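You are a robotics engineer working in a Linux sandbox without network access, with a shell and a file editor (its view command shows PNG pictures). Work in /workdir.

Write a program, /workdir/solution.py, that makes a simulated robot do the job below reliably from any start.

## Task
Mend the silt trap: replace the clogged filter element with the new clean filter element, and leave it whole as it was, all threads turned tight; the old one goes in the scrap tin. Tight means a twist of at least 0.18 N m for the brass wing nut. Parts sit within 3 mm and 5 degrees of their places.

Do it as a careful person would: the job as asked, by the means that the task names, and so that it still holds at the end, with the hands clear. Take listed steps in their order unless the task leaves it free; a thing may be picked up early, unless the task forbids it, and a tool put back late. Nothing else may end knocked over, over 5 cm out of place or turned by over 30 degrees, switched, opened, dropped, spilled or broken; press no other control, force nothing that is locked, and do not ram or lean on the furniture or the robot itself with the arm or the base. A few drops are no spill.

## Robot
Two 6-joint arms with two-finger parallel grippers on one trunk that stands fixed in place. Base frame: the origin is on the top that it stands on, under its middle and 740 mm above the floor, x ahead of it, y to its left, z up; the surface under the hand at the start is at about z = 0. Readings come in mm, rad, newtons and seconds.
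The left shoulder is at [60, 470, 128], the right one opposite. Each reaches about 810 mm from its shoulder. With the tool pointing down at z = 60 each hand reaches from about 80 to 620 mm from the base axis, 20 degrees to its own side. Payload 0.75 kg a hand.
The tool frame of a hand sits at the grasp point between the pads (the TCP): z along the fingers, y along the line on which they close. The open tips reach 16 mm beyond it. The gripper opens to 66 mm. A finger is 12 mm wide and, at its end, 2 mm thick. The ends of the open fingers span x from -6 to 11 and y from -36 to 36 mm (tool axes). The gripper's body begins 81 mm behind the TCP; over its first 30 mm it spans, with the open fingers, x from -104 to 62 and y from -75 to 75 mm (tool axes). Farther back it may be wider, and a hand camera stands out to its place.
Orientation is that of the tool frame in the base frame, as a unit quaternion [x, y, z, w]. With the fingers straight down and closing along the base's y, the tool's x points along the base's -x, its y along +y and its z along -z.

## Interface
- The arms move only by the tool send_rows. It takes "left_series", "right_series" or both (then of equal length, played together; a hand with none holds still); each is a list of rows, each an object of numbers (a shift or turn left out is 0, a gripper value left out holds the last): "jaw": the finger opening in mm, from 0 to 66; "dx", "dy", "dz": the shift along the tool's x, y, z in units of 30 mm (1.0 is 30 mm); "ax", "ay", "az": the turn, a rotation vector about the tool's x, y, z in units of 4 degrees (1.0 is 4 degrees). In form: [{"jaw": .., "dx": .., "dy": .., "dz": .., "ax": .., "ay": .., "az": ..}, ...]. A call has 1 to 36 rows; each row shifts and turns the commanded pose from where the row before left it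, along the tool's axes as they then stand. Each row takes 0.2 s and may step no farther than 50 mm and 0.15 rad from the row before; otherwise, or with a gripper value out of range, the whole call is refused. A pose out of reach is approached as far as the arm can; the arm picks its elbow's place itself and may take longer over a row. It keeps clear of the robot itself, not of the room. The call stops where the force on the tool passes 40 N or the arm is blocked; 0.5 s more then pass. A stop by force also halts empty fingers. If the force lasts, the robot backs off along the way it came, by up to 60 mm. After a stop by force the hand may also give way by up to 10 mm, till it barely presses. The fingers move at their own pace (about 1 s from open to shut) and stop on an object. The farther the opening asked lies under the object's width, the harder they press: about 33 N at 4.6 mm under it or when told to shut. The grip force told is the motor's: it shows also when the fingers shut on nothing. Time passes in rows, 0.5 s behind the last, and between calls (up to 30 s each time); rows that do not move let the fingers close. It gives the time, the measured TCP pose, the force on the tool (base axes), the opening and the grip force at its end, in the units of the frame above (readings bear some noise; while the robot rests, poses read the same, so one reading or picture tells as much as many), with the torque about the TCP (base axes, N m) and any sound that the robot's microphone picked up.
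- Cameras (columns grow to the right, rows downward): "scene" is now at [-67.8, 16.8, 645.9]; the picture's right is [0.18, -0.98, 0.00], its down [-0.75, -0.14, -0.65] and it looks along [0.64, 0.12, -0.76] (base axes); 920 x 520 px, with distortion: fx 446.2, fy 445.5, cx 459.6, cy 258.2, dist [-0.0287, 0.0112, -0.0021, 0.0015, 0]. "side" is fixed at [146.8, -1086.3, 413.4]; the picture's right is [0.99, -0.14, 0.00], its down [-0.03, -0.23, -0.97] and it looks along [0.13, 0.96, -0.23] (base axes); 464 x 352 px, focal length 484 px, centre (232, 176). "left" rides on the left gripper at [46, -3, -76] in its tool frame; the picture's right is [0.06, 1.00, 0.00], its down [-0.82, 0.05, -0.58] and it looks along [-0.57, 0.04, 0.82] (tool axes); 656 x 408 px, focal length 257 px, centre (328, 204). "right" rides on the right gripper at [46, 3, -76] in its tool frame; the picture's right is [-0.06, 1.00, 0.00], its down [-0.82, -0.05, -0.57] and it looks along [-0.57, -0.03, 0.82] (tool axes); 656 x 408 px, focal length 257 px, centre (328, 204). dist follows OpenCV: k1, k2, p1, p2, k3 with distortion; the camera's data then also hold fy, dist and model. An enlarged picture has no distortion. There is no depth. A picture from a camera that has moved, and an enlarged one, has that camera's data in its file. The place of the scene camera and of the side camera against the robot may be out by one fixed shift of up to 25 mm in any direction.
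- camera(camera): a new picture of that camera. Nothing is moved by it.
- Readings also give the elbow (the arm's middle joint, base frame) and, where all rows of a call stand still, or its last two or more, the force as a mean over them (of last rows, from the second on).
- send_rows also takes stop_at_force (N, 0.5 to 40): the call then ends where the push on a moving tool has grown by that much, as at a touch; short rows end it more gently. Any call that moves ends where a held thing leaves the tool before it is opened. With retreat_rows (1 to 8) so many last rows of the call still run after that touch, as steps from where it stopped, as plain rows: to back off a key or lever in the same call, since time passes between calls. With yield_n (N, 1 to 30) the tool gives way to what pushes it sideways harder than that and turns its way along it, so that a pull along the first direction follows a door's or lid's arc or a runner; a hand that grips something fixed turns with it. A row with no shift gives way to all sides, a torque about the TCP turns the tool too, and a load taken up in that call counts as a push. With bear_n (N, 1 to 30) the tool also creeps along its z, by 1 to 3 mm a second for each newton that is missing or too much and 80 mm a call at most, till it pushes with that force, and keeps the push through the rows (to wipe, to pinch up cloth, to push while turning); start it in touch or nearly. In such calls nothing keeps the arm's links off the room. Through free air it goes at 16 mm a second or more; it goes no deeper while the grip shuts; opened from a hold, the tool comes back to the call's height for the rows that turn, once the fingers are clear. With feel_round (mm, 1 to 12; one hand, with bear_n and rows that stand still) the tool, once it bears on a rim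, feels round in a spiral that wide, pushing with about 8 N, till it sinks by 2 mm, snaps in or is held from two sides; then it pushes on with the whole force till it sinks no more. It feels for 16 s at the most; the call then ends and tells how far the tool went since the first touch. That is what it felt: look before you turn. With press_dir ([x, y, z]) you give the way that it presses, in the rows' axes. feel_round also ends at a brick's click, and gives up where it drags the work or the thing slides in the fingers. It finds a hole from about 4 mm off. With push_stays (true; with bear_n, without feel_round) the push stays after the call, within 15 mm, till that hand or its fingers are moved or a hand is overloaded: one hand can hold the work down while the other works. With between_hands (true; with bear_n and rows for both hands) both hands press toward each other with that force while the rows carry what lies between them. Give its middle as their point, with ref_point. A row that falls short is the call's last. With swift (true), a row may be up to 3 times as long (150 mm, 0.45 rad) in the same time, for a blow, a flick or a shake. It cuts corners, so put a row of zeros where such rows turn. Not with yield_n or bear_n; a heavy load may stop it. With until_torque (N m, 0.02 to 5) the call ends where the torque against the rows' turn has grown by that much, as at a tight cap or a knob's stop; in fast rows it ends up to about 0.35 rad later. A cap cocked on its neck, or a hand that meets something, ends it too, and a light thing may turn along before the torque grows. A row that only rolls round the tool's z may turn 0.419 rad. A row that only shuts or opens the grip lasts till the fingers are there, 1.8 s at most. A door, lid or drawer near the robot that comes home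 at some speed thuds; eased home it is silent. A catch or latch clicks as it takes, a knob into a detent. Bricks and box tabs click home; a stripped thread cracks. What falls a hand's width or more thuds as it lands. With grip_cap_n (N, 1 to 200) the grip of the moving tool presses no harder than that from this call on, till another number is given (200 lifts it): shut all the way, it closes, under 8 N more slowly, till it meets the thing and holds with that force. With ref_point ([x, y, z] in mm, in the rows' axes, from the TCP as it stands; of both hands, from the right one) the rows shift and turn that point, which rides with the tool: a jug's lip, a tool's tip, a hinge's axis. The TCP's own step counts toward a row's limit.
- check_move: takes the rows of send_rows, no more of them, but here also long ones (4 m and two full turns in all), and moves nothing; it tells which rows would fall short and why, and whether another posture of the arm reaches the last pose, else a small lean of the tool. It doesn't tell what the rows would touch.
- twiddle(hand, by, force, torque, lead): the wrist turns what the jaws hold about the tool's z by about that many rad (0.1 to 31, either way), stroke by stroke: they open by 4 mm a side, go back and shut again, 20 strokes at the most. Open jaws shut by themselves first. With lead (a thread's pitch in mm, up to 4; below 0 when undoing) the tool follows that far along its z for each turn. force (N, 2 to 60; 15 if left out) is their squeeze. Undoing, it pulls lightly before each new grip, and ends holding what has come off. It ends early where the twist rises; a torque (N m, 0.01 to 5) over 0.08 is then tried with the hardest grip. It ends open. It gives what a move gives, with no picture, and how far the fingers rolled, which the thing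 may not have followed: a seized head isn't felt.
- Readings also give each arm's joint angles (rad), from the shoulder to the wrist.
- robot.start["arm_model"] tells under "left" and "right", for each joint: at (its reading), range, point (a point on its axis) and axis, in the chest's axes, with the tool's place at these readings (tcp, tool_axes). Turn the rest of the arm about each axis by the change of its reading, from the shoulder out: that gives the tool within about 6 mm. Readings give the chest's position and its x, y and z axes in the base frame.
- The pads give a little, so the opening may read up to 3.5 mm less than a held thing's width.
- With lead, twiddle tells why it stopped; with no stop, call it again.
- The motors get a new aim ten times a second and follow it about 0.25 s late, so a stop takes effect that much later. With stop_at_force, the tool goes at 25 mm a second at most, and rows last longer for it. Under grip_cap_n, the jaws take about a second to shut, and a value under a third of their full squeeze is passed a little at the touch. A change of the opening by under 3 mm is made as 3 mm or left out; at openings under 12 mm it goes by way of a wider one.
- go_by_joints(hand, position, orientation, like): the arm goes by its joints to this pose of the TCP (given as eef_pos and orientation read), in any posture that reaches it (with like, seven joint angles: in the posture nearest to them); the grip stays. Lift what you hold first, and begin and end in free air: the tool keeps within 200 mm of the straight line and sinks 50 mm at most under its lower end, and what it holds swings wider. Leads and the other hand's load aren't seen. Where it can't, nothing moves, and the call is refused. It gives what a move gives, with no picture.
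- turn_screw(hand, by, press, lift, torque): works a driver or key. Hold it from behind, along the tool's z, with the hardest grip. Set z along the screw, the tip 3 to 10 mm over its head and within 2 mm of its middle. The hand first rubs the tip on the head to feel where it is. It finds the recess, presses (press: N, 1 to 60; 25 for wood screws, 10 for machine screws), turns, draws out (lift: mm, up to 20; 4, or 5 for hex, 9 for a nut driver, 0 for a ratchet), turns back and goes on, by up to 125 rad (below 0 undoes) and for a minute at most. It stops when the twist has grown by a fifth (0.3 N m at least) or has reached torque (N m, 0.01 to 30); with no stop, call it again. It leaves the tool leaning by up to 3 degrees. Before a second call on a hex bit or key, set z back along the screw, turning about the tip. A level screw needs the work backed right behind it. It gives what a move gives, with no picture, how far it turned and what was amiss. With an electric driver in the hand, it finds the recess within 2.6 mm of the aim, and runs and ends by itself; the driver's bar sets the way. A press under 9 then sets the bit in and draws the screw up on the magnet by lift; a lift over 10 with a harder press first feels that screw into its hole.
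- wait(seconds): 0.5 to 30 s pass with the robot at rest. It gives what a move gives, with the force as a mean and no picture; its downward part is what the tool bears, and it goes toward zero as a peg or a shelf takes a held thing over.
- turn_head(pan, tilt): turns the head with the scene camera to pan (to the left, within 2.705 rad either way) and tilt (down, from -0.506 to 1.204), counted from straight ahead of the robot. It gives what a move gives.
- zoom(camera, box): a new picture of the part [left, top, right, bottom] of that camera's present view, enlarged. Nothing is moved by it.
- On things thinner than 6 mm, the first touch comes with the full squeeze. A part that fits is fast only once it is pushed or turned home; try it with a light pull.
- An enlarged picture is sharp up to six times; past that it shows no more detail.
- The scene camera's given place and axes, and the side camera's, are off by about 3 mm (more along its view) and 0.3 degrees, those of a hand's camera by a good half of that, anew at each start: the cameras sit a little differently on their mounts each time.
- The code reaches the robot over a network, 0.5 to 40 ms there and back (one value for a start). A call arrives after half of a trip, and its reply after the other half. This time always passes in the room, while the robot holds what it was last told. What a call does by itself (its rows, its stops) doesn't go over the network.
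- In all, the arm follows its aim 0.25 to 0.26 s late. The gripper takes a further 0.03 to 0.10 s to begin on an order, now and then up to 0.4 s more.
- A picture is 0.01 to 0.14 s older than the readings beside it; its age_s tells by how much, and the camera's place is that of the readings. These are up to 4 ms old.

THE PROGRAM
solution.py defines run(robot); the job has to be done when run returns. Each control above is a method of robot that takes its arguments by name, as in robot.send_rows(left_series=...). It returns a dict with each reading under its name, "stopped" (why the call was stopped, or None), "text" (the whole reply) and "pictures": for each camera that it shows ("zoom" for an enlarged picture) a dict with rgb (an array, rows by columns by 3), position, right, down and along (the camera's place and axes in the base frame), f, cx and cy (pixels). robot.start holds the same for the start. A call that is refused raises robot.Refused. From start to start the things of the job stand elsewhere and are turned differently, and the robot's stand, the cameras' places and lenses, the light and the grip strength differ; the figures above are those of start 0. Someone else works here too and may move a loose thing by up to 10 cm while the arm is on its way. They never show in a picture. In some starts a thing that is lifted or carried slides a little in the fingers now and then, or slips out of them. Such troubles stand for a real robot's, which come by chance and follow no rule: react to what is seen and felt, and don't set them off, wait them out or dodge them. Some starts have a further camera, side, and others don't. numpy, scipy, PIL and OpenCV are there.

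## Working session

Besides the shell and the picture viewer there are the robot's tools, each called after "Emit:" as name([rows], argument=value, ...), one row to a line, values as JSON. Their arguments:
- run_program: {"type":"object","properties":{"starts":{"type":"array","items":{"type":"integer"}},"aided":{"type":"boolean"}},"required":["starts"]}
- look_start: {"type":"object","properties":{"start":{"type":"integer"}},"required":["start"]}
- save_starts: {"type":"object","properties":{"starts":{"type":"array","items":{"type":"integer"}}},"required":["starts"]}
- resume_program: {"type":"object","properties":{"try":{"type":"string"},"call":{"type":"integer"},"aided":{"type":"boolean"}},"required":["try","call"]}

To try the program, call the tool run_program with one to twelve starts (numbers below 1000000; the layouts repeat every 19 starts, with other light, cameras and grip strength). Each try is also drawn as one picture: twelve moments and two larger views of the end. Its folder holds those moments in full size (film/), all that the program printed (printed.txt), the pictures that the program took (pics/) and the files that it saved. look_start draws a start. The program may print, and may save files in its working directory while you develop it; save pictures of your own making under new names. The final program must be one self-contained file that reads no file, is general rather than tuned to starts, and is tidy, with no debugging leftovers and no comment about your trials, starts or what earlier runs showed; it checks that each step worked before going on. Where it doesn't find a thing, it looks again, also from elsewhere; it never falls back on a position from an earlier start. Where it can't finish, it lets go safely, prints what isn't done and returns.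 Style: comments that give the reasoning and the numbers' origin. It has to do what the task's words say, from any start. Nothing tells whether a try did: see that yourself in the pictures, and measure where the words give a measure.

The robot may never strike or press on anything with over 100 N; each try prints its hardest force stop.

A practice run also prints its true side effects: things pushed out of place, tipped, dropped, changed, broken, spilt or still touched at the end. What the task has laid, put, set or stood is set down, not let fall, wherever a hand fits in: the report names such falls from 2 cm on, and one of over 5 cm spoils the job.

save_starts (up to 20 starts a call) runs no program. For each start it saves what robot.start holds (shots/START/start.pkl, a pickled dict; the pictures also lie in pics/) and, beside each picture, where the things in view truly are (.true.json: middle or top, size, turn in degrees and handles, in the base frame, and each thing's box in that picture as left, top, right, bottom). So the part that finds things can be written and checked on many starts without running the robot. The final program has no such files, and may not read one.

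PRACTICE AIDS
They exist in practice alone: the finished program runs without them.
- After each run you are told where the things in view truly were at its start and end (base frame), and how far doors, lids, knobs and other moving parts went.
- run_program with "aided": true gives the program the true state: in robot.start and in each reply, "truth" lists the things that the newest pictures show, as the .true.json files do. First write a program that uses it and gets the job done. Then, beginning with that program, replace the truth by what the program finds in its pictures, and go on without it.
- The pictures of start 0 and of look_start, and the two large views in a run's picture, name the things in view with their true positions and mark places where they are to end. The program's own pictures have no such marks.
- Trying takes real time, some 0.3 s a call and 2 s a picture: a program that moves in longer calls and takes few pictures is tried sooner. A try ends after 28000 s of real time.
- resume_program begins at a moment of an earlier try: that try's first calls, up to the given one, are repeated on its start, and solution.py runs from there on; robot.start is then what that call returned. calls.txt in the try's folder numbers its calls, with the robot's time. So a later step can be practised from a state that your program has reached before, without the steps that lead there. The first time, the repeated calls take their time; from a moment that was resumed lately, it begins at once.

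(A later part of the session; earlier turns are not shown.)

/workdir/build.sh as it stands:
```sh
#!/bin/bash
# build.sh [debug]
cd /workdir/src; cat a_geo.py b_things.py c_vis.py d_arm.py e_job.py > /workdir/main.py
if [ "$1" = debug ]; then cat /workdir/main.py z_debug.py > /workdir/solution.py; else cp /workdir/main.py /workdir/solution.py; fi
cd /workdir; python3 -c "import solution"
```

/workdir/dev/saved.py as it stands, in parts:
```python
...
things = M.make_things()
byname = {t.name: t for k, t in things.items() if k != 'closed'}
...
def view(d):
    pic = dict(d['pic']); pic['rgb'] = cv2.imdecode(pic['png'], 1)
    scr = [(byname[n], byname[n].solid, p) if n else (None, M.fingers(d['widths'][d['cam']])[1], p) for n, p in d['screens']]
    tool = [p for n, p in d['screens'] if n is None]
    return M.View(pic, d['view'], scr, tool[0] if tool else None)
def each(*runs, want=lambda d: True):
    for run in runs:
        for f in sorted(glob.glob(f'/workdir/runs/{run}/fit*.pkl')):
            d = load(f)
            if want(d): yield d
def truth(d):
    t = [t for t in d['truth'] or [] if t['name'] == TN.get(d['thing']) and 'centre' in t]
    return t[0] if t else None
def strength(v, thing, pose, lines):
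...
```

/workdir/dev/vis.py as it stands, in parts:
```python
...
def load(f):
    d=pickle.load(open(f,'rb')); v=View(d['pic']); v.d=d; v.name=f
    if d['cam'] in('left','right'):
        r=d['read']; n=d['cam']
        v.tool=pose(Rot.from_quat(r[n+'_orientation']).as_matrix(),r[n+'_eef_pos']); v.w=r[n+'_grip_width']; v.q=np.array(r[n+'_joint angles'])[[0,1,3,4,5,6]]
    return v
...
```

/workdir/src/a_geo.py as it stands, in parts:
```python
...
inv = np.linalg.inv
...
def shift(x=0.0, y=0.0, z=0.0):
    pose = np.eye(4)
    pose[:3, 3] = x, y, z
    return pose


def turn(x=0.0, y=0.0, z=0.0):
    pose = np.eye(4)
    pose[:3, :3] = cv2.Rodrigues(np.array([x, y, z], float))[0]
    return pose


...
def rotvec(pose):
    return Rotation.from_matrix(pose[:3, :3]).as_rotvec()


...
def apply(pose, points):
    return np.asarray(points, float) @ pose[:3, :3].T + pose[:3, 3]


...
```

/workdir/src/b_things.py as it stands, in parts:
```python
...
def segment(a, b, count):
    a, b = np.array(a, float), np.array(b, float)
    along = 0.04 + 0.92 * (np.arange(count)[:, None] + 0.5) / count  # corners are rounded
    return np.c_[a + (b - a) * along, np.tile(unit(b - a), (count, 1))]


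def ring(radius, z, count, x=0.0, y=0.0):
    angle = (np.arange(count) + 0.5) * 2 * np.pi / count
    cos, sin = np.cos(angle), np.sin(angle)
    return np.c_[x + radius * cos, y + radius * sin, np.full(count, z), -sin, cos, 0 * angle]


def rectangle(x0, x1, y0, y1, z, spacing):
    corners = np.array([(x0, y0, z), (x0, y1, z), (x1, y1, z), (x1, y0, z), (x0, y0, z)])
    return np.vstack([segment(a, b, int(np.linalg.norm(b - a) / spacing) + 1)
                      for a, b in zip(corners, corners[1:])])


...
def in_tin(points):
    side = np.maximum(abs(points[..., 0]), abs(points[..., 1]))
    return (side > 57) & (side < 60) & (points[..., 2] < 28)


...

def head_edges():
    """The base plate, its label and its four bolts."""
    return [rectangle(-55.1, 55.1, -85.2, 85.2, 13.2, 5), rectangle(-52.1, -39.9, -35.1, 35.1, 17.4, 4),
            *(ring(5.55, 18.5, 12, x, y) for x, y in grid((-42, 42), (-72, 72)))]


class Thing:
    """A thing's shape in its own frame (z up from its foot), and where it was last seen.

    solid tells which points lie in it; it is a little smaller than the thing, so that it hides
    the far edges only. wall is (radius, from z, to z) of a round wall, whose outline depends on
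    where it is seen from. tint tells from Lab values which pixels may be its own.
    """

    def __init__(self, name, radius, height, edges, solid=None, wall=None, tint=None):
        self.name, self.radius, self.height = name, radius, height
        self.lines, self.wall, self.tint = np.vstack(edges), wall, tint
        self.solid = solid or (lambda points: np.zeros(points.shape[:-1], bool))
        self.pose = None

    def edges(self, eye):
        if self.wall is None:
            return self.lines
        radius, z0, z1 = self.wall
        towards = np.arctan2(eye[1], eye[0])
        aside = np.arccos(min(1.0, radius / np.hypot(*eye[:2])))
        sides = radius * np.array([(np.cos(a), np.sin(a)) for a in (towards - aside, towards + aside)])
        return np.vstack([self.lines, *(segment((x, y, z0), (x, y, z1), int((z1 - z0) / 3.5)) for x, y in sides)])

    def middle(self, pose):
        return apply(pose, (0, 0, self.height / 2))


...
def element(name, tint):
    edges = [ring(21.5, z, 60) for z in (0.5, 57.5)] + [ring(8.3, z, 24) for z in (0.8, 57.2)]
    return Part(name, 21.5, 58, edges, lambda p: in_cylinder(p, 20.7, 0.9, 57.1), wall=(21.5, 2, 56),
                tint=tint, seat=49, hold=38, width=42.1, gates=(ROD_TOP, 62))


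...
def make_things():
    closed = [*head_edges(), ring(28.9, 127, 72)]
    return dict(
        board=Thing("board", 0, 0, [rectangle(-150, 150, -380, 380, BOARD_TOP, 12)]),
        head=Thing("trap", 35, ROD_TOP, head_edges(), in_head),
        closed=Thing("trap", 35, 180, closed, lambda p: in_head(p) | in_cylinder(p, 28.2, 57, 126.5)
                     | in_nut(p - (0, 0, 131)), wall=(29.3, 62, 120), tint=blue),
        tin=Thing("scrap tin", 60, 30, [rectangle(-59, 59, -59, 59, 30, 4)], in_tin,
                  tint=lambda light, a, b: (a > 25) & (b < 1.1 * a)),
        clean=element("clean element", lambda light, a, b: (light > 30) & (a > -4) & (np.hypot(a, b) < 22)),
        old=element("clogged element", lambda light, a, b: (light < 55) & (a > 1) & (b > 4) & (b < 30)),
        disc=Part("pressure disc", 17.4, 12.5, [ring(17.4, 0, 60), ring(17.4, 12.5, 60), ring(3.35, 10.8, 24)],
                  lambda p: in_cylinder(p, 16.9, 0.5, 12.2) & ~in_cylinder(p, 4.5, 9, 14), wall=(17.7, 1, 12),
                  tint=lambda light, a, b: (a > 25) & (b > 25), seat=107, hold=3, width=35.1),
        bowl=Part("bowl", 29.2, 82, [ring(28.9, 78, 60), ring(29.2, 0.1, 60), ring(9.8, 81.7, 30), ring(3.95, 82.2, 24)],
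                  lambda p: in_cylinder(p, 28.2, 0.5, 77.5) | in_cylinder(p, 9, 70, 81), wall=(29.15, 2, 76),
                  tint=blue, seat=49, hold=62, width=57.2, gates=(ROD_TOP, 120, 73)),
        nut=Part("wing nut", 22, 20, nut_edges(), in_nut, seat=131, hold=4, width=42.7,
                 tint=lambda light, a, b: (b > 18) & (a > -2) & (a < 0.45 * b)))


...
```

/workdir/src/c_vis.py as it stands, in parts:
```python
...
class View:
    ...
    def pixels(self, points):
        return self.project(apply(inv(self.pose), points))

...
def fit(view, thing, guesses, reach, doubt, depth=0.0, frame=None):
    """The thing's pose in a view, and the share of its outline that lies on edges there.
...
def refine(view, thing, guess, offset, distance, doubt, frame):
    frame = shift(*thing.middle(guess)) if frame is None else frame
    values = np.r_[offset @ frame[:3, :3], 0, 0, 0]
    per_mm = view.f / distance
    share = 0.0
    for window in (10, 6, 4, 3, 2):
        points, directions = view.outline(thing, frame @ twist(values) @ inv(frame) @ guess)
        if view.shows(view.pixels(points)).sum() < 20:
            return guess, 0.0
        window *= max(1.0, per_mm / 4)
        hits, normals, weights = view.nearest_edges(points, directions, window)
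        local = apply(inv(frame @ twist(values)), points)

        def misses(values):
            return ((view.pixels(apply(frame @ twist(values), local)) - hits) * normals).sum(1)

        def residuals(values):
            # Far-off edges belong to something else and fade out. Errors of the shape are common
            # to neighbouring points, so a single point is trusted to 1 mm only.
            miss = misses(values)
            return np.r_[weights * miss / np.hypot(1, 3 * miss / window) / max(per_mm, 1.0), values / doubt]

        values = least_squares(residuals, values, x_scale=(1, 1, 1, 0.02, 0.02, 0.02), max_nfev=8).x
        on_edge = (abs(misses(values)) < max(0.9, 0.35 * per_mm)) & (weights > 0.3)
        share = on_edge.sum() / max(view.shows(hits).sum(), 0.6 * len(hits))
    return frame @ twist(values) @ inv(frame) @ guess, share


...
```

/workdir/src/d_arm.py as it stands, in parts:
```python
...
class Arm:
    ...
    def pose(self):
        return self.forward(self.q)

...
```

View /workdir/pics/a.png

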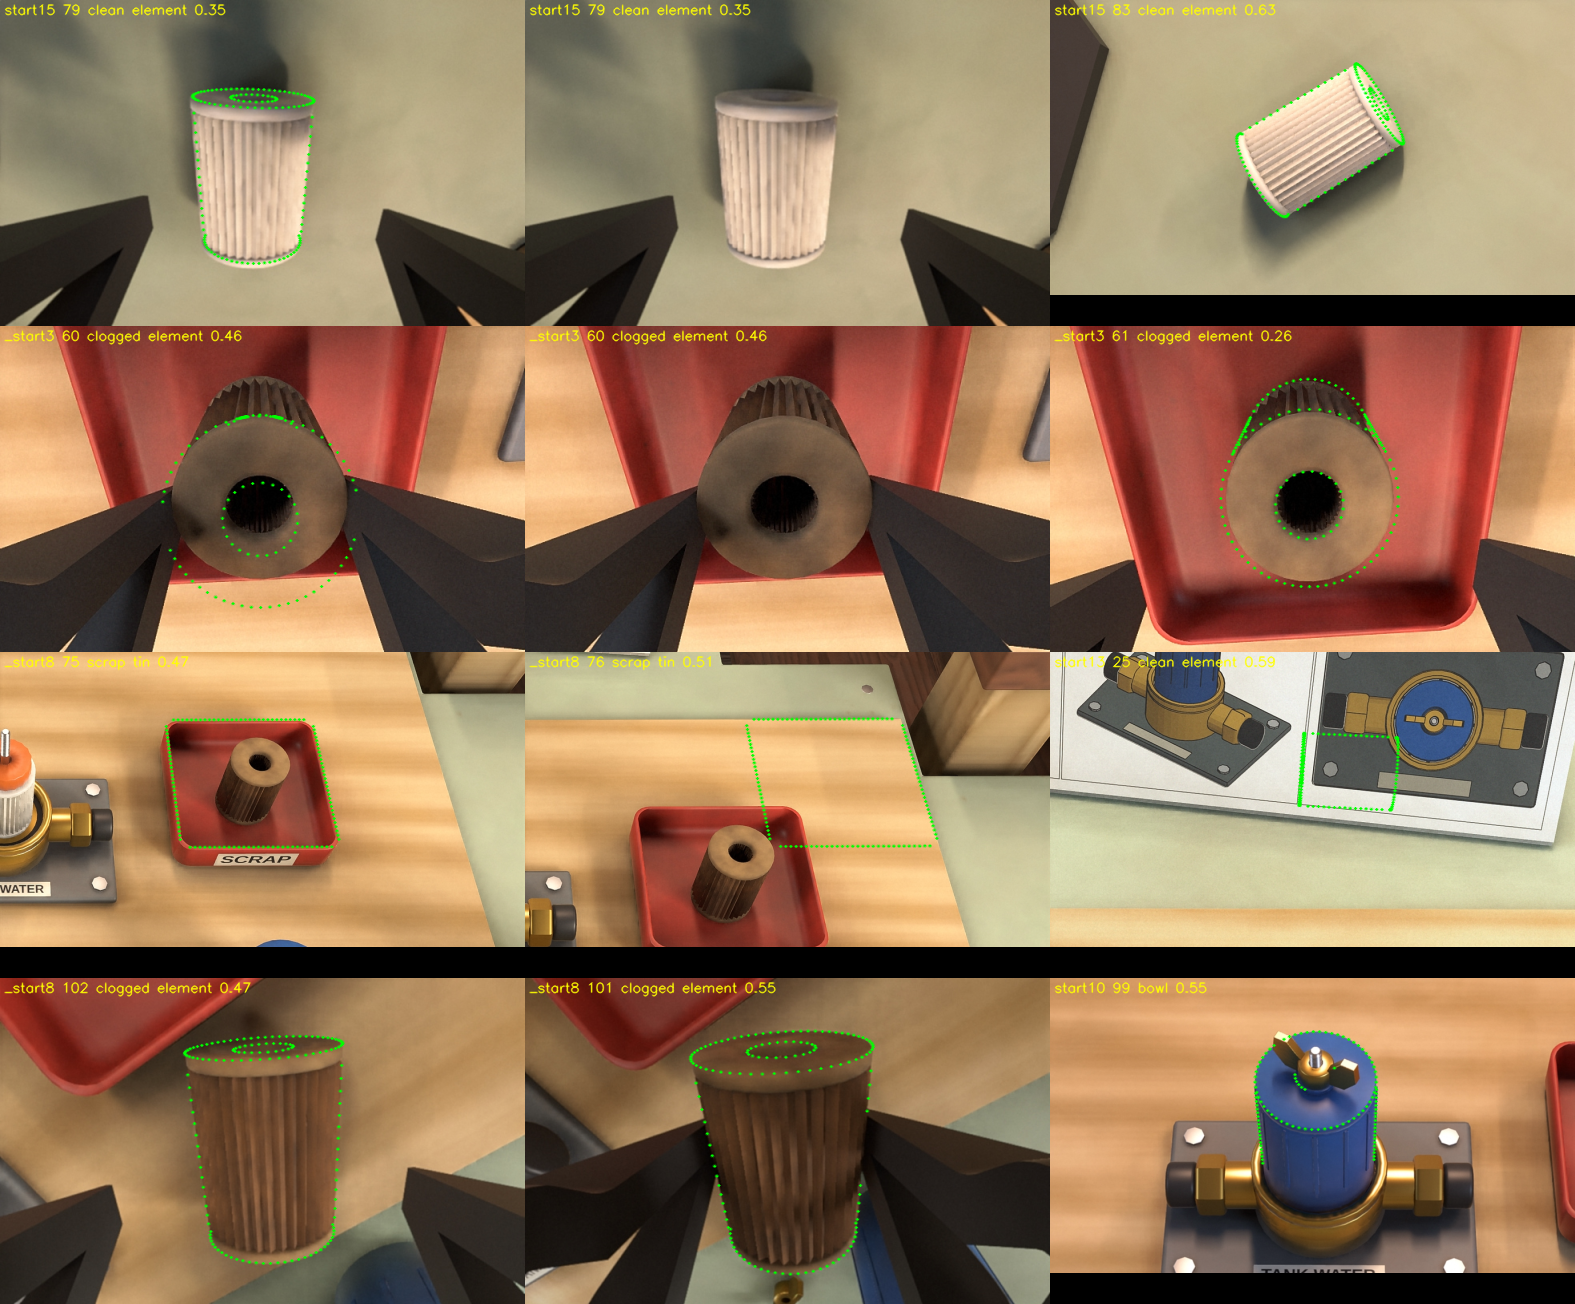

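```bash
cd /workdir/dev && cat > m1.py <<'EOF'
from saved import *
import warnings; warnings.simplefilter('ignore')
ds = list(each('021_start3', '021_start11', '021_start13', '020_start5', '020_start6', '021_start8', want=lambda d: 'element' in d['thing'] and d['share'] > 0.66 and abs(d['pose'][2, 2]) < 0.3))
zs = np.r_[np.arange(-1, 8, 0.5), np.arange(50, 59.5, 0.5)]; acc = []
for d in ds[:30]:
    v = view(d); th = byname[d['thing']]; v.screens = [s for s in v.screens if s[0] is not th]
    acc.append([strength(v, th, d['pose'], M.ring(21.5, z, 60)) for z in zs])
print(len(ds), ' '.join('%.1f:%.2f' % x for x in zip(zs, np.nanmean(acc, 0))))
ds = list(each('021_start9', '021_start10', '021_start14', want=lambda d: 'tin' in d['thing'] and d['share'] > 0.6))
print([t for t in ds[0]['truth'] if 'tin' in t['name']])
ims = []
for d in (ds[0], ds[1], ds[2], ds[4]):
    v = view(d); im = cv2.imdecode(d['pic']['png'], 1)
    p = v.pixels(M.apply(d['pose'], M.rectangle(-68, 68, -68, 68, 15, 10)[:, :3])); lo, hi = np.maximum(p.min(0) - 20, 0).astype(int), (p.max(0) + 20).astype(int)
    ims.append(cv2.resize(im[lo[1]:hi[1], lo[0]:hi[0]], (500, 420), interpolation=cv2.INTER_CUBIC))
cv2.imwrite('/workdir/pics/a.png', np.vstack([np.hstack(ims[:2]), np.hstack(ims[2:])])[..., ::-1])
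EOF
python3 m1.py
```

```text
30 -1.0:0.40 -0.5:0.53 0.0:0.68 0.5:0.71 1.0:0.61 1.5:0.48 2.0:0.44 2.5:0.46 3.0:0.50 3.5:0.57 4.0:0.56 4.5:0.53 5.0:0.51 5.5:0.48 6.0:0.43 6.5:0.39 7.0:0.36 7.5:0.35 50.0:0.28 50.5:0.28 51.0:0.28 51.5:0.28 52.0:0.29 52.5:0.31 53.0:0.34 53.5:0.34 54.0:0.48 54.5:0.42 55.0:0.33 55.5:0.30 56.0:0.30 56.5:0.32 57.0:0.38 57.5:0.52 58.0:0.33 58.5:0.23 59.0:0.20
[{'name': 'scrap tin', 'top': [320.0, -260.0, 13.0], 'size': [114.0, 114.0], 'yaw': -90.0}, {'name': 'scrap tin', 'centre': [320.0, -260.0, 24.0], 'size': [120.0, 120.0, 30.0], 'yaw': -90.0, 'tilt': 0, 'foot_top_z': [9.0, 39.0]}]
```

View /workdir/pics/a.png

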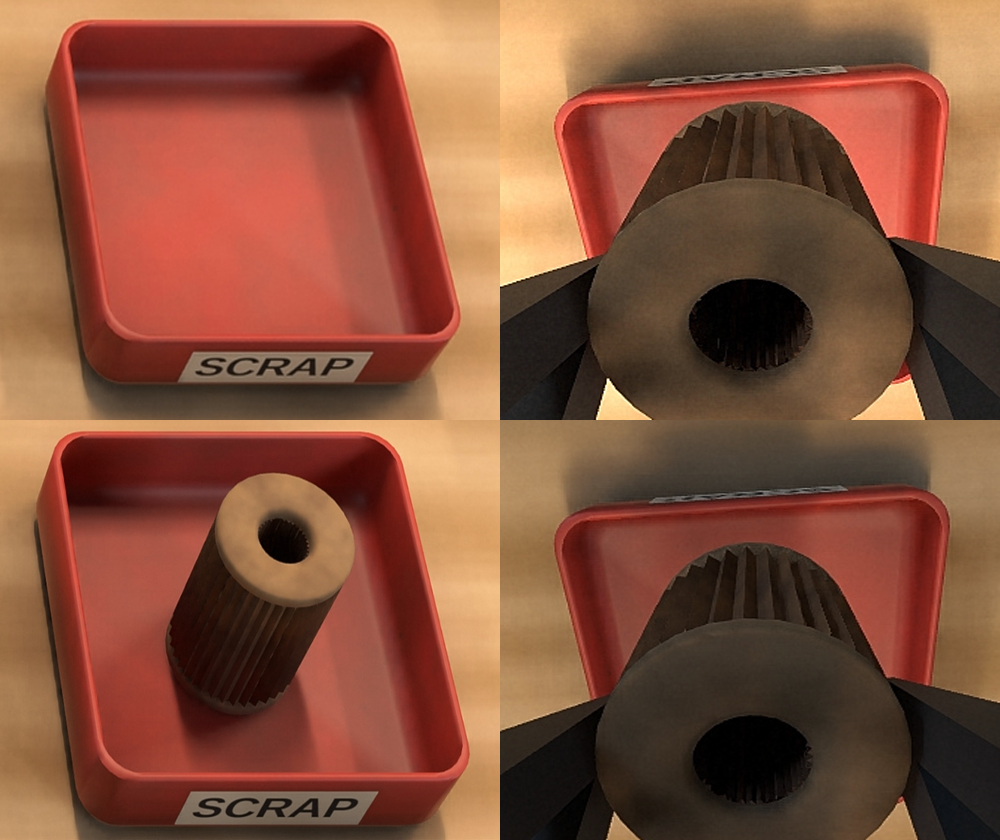

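```bash
cd /workdir && python3 - <<'EOF'
from dev.ed import sub
sub('b_things.py', """    edges = [ring(21.5, z, 60) for z in (0.5, 57.5)] + [ring(8.3, z, 24) for z in (0.8, 57.2)]
""", """    caps = [ring(21.5, z, count) for z, count in ((0.4, 60), (4, 36), (54, 36), (57.6, 60))]
    edges = caps + [ring(8.3, z, 24) for z in (0.8, 57.2)]
""")
sub('b_things.py', """    return (side > 57) & (side < 60) & (points[..., 2] < 28)
""", """    return (side > 57.3) & (side < 59.3) & (points[..., 2] < 28.5)
""")
sub('b_things.py', """def head_edges():""", """def tin_edges():
    \"\"\"The straight stretches of the rim, outside and inside, and of the foot.\"\"\"
    return [segment(*apply(turn(z=yaw), [(x, -52, z), (x, 52, z)]), 24)
            for yaw in np.arange(4) * np.pi / 2 for x, z in ((59.8, 29.5), (57.1, 29.5), (59.8, 1))]


def head_edges():""")
sub('b_things.py', """        tin=Thing("scrap tin", 60, 30, [rectangle(-59, 59, -59, 59, 30, 4)], in_tin,
                  tint=lambda light, a, b: (a > 25) & (b < 1.1 * a)),""", """        tin=Thing("scrap tin", 60, 30, tin_edges(), in_tin, tint=lambda light, a, b: (a > 25) & (b < 1.1 * a)),""")
EOF
./build.sh debug; cd dev; cat > refit.py <<'EOF'
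from saved import *
import time
def refit(d, **kw):
    th = things['closed'] if d['thing'] == 'trap' and d['nlines'] == len(things['closed'].lines) else byname[d['thing']]
    a = dict(guesses=d['guesses'], reach=d['reach'], doubt=d['doubt'], depth=d['depth'], frame=d['frame']); a.update(kw)
    return th, M.fit(view(d), th, **a)
if __name__ == '__main__':
    key = sys.argv[1]; res = collections.defaultdict(list); seen = set()
    for d in each(*sys.argv[2:], want=lambda d: key in d['thing']):
        t = truth(d)
        sig = (d['file'].split(':')[0], d['cam'], tuple(np.round(d['guesses'][0][:3, 3] / 6)), d['reach'])
        if sig in seen: continue
        seen.add(sig)
        th, (pose, share) = refit(d)
        true = t is not None and np.linalg.norm(th.middle(pose) - t['centre']) < 16
        k = (d['thing'], 'scene' if d['cam'] == 'scene' else 'held' if d['frame'] is not None else 'hand', 'up' if pose[2, 2] > .9 else 'lying', true)
        res[k].append((d['share'], share, np.linalg.norm(th.middle(pose) - th.middle(d['pose']))))
        if (true and share < 0.58) or (not true and share > 0.4): print(d['file'], k, '%.2f -> %.2f' % (d['share'], share), t and (th.middle(pose) - t['centre']).round(1))
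    for k in sorted(res):
        a = np.array(res[k]); print(k, len(a), 'old', np.percentile(a[:, 0], [0, 10, 50, 100]), 'new', np.percentile(a[:, 1], [0, 10, 50, 100]), 'moved', np.percentile(a[:, 2], [50, 90, 100]))
EOF
(python3 refit.py tin '021_*' > /tmp/tin.txt &  python3 refit.py element '021_start[238]' '021_start1[1345]' 020_start6 > /tmp/el.txt; wait); cat /tmp/tin.txt /tmp/el.txt
python3 - <<'EOF'
import cv2
a = cv2.imread('/workdir/start0/pics/000_side.png'); b = cv2.imread('/workdir/runs/021_start2/film.png')
cv2.imwrite('/workdir/pics/a.png', cv2.resize(a, None, fx=2, fy=2, interpolation=cv2.INTER_CUBIC))
EOF
```

```text
021_start10:097 ('scrap tin', 'scene', 'up', np.True_) 0.93 -> 0.52 [3.1 3.1 5.3]
021_start12:015 ('scrap tin', 'scene', 'up', np.True_) 0.71 -> 0.58 [ 2.2 -8.5 -0.1]
021_start12:103 ('scrap tin', 'scene', 'up', np.True_) 0.68 -> 0.47 [ 3.  -7.7  2.6]
021_start13:019 ('scrap tin', 'scene', 'up', np.True_) 0.94 -> 0.57 [-2.   6.3  0.6]
021_start14:097 ('scrap tin', 'scene', 'up', np.True_) 0.93 -> 0.56 [-0.5  4.9  1.5]
021_start15:015 ('scrap tin', 'scene', 'up', np.True_) 0.68 -> 0.57 [1.6 2.  0.1]
021_start15:018 ('scrap tin', 'scene', 'up', np.True_) 0.92 -> 0.54 [1.  2.3 0.9]
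021_start16:098 ('scrap tin', 'scene', 'up', np.True_) 0.96 -> 0.47 [-0.3  3.5  2.7]
021_start8:054 ('scrap tin', 'hand', 'up', np.True_) 0.70 -> 0.56 [ 7.3 -3.3  4.8]
021_start8:074 ('scrap tin', 'scene', 'up', np.True_) 0.42 -> 0.32 [ 7.9 -2.4  2.9]
021_start8:075 ('scrap tin', 'scene', 'up', np.True_) 0.47 -> 0.57 [11.1 -2.9  0.1]
('scrap tin', 'hand', 'up', np.False_) 1 old [0.26 0.26 0.26 0.26] new [0.14 0.14 0.14 0.14] moved [21.95 21.95 21.95]
('scrap tin', 'hand', 'up', np.True_) 11 old [0.68 0.68 0.72 0.77] new [0.56 0.62 0.71 0.73] moved [2.62 2.97 3.12]
('scrap tin', 'scene', 'up', np.False_) 13 old [0.19 0.21 0.31 0.51] new [0.06 0.1  0.2  0.3 ] moved [ 6.82 38.55 51.64]
('scrap tin', 'scene', 'up', np.True_) 27 old [0.38 0.52 0.74 0.96] new [0.32 0.5  0.6  0.76] moved [1.44 2.46 2.84]
021_start3:058 ('clogged element', 'held', 'up', np.True_) 0.50 -> 0.49 [ 6.6  0.2 10.7]
021_start3:060 ('clogged element', 'held', 'up', np.True_) 0.46 -> 0.48 [ 6.4 -4.  10.5]
021_start3:061 ('clogged element', 'hand', 'up', np.True_) 0.26 -> 0.27 [ 1.5 -4.5  5.8]
021_start3:067 ('clogged element', 'scene', 'up', np.True_) 0.47 -> 0.43 [ 2.9 -1.   4.5]
021_start8:096 ('clogged element', 'scene', 'up', False) 0.75 -> 0.66 None
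021_start8:101 ('clogged element', 'held', 'lying', np.True_) 0.55 -> 0.56 [ 7.7 -0.8 -0.4]
021_start8:102 ('clogged element', 'hand', 'lying', np.True_) 0.47 -> 0.52 [ 7.5 -1.4 -0.4]
021_start8:109 ('clogged element', 'hand', 'lying', np.True_) 0.60 -> 0.55 [ 6.6 -0.6 -0.1]
021_start8:110 ('clogged element', 'held', 'lying', np.True_) 0.58 -> 0.53 [7.  0.6 0.9]
021_start8:111 ('clogged element', 'held', 'up', np.True_) 0.56 -> 0.55 [ 7.6 -1.9 -0.6]
021_start8:123 ('clogged element', 'scene', 'up', np.True_) 0.65 -> 0.58 [ 8.5 -2.5 -0. ]
021_start8:149 ('clogged element', 'hand', 'up', np.True_) 0.66 -> 0.58 [ 8.6 -1.  -0.2]
021_start11:022 ('clean element', 'held', 'lying', np.True_) 0.57 -> 0.55 [ 2.  -0.4 -2.8]
021_start11:023 ('clean element', 'held', 'up', np.True_) 0.66 -> 0.50 [ 0.6 -0.3 -2.3]
021_start13:025 ('clean element', 'scene', 'lying', np.False_) 0.59 -> 0.48 [ 450.8 -215.    -0.5]
021_start13:028 ('clean element', 'scene', 'lying', np.False_) 0.58 -> 0.45 [ 443.5 -158.1   -0.5]
021_start15:025 ('clean element', 'scene', 'lying', np.True_) 0.26 -> 0.24 [-7.  -7.8 -0.5]
021_start15:029 ('clean element', 'hand', 'lying', np.True_) 0.42 -> 0.56 [-0.7 -0.6  0.4]
('clean element', 'hand', 'lying', np.False_) 1 old [0.08 0.08 0.08 0.08] new [0.1 0.1 0.1 0.1] moved [46.23 46.23 46.23]
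('clean element', 'hand', 'lying', np.True_) 14 old [0.42 0.68 0.75 0.83] new [0.56 0.7  0.72 0.8 ] moved [0.21 0.33 3.6 ]
('clean element', 'hand', 'up', np.False_) 1 old [0.1 0.1 0.1 0.1] new [0.08 0.08 0.08 0.08] moved [0.54 0.54 0.54]
('clean element', 'hand', 'up', np.True_) 28 old [0.69 0.74 0.82 0.9 ] new [0.66 0.69 0.75 0.84] moved [0.1  0.18 0.44]
('clean element', 'held', 'lying', np.True_) 10 old [0.57 0.61 0.69 0.73] new [0.55 0.6  0.65 0.71] moved [0.18 0.3  0.36]
('clean element', 'held', 'up', np.True_) 26 old [0.66 0.69 0.79 0.89] new [0.5  0.65 0.72 0.83] moved [0.11 0.2  0.33]
('clean element', 'scene', 'lying', np.False_) 11 old [0.06 0.14 0.26 0.59] new [0.06 0.08 0.2  0.48] moved [ 1.17 24.38 60.99]
('clean element', 'scene', 'lying', np.True_) 8 old [0.26 0.48 0.67 0.8 ] new [0.24 0.51 0.7  0.83] moved [0.08 0.54 1.35]
('clean element', 'scene', 'up', np.False_) 3 old [0.03 0.08 0.27 0.33] new [0.03 0.07 0.24 0.28] moved [0.67 3.98 4.81]
('clean element', 'scene', 'up', np.True_) 11 old [0.71 0.71 0.81 0.9 ] new [0.62 0.64 0.73 0.8 ] moved [0.07 0.3  1.4 ]
('clogged element', 'hand', 'lying', np.True_) 3 old [0.47 0.49 0.58 0.6 ] new [0.52 0.53 0.55 0.61] moved [0.26 0.34 0.35]
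('clogged element', 'hand', 'up', np.False_) 1 old [0.16 0.16 0.16 0.16] new [0.22 0.22 0.22 0.22] moved [1.52 1.52 1.52]
('clogged element', 'hand', 'up', np.True_) 26 old [0.26 0.67 0.81 0.93] new [0.27 0.58 0.77 0.86] moved [0.15 0.23 0.64]
('clogged element', 'held', 'lying', np.True_) 3 old [0.55 0.56 0.58 0.66] new [0.53 0.54 0.56 0.63] moved [0.15 0.16 0.17]
('clogged element', 'held', 'up', np.True_) 26 old [0.46 0.63 0.77 0.83] new [0.48 0.6  0.7  0.76] moved [0.11 0.22 0.53]
('clogged element', 'scene', 'lying', np.True_) 2 old [0.68 0.68 0.69 0.7 ] new [0.64 0.65 0.66 0.68] moved [0.31 0.43 0.46]
('clogged element', 'scene', 'up', False) 3 old [0.09 0.1  0.14 0.75] new [0.09 0.09 0.09 0.66] moved [3.23 5.27 5.78]
('clogged element', 'scene', 'up', np.True_) 10 old [0.47 0.62 0.72 0.8 ] new [0.43 0.56 0.65 0.77] moved [0.16 0.47 0.6 ]
```

```bash
cd /workdir && python3 - <<'EOF'
from dev.ed import sub
sub('b_things.py', """    where it is seen from. tint tells from Lab values which pixels may be its own.
    \"\"\"

    def __init__(self, name, radius, height, edges, solid=None, wall=None, tint=None):
        self.name, self.radius, self.height = name, radius, height
""", """    where it is seen from. tint tells from Lab values which pixels may be its own. rounding is
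    how far from its true place an edge may show, as the light falls on it.
    \"\"\"

    def __init__(self, name, radius, height, edges, solid=None, wall=None, tint=None, rounding=0.35):
        self.name, self.radius, self.height, self.rounding = name, radius, height, rounding
""")
sub('b_things.py', """in_tin, tint=lambda light, a, b: (a > 25) & (b < 1.1 * a)),""", """in_tin, rounding=1.0,
                  tint=lambda light, a, b: (a > 25) & (b < 1.1 * a)),""")
sub('c_vis.py', "max(0.9, 0.35 * per_mm)", "max(0.9, thing.rounding * per_mm)")
EOF
./build.sh debug; cd dev; python3 refit.py tin '021_*' '020_*'; cat > m2.py <<'EOF'
from refit import *
for f in ('021_start3:58', '021_start3:60', '021_start8:70', '021_start11:23'):
    d = load(f); t = truth(d); pads = d['frame']; g0 = d['guesses'][3]; th = byname[d['thing']]
    print(f, 'truth-guess', np.array(t['centre']) - th.middle(g0), t['tilt'])
    for name, kw in (('as was', {}), ('wide', dict(guesses=[pads @ M.shift(z=s) @ M.turn(y=w) @ M.inv(pads) @ g0 for s in (0, 8, 16) for w in (-0.2, -0.1, 0, 0.1, 0.2)], reach=8, depth=6))):
        t0 = time.time(); _, (pose, share) = refit(d, **kw)
        print('  ', name, '%.2f' % share, th.middle(pose) - t['centre'], pose[:3, 2], '%.1fs' % (time.time() - t0))
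# how far do things slide?
import re
for f in sorted(glob.glob('/workdir/runs/021_*/fit*.pkl')):
    d = load(f)
    if d['frame'] is not None and d['doubt'][1] == 0.7:
        th = byname[d['thing']]; m = (M.inv(d['frame']) @ d['pose'])[:3, 3] - (M.inv(d['frame']) @ d['guesses'][3])[:3, 3]
        a = np.degrees(np.linalg.norm(M.rotvec(M.inv(d['guesses'][3]) @ d['pose'])))
        if np.linalg.norm(m) > 2.5 or a > 3: print(d['file'], d['thing'], m, '%.1f deg' % a, '%.2f' % d['share'])
EOF
python3 m2.py
```

```text
021_start8:074 ('scrap tin', 'scene', 'up', np.True_) 0.42 -> 0.54 [ 7.9 -2.4  2.9]
('scrap tin', 'hand', 'up', np.False_) 1 old [0.26 0.26 0.26 0.26] new [0.17 0.17 0.17 0.17] moved [21.95 21.95 21.95]
('scrap tin', 'hand', 'up', np.True_) 15 old [0.68 0.69 0.73 0.77] new [0.71 0.76 0.9  0.94] moved [2.6  2.97 3.12]
('scrap tin', 'scene', 'up', np.False_) 13 old [0.19 0.21 0.31 0.51] new [0.09 0.11 0.25 0.3 ] moved [ 6.82 45.77 84.48]
('scrap tin', 'scene', 'up', np.True_) 33 old [0.38 0.55 0.73 0.96] new [0.54 0.64 0.85 0.9 ] moved [1.43 2.39 2.84]
021_start3:58 truth-guess [ -3.54   1.53 -10.7 ] 1
   as was 0.49 [ 6.64  0.2  10.75] [-0.2  -0.12  0.97] 0.8s
   wide 0.75 [ 3.2  -1.81 -0.51] [-0.01 -0.01  1.  ] 0.6s
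021_start3:60 truth-guess [ -2.76   3.83 -10.76] 1
   as was 0.48 [ 6.38 -3.95 10.53] [-0.23 -0.    0.97] 0.7s
   wide 0.73 [ 2.28 -3.94 -0.42] [-0.01 -0.    1.  ] 0.6s
021_start8:70 truth-guess [-8.15  0.57 -9.7 ] 0
   as was 0.89 [ 8.12 -0.86 -0.05] [-0.01  0.    1.  ] 0.6s
   wide 0.89 [ 8.16 -0.86 -0.19] [-0.01  0.    1.  ] 0.5s
021_start11:23 truth-guess [-0.35  0.66  2.93] 5
   as was 0.50 [ 0.56 -0.28 -2.28] [-0.  0.  1.] 0.5s
   wide 0.50 [ 0.56 -0.28 -2.28] [-0.  0.  1.] 0.6s
021_start11:022 clean element [2.65 0.03 3.33] 4.8 deg 0.57
021_start13:036 clean element [2.77 0.03 2.78] 4.9 deg 0.62
021_start3:022 clean element [ 3.02 -0.03  3.42] 4.5 deg 0.71
021_start3:058 clogged element [-10.25  -0.11  -0.79] 13.4 deg 0.50
021_start3:060 clogged element [-10.33  -0.13  -0.47] 13.4 deg 0.46
021_start8:070 bowl [-0.15 -0.36  9.65] 0.4 deg 0.90
021_start8:110 clogged element [-6.4   0.2   6.78] 1.1 deg 0.58
021_start8:116 clogged element [0.08 0.05 3.89] 0.6 deg 0.82
021_start8:176 clogged element [ 0.34 -0.11 11.1 ] 0.5 deg 0.82
021_start9:057 clean element [-0.08 -0.11  9.53] 0.1 deg 0.84
```

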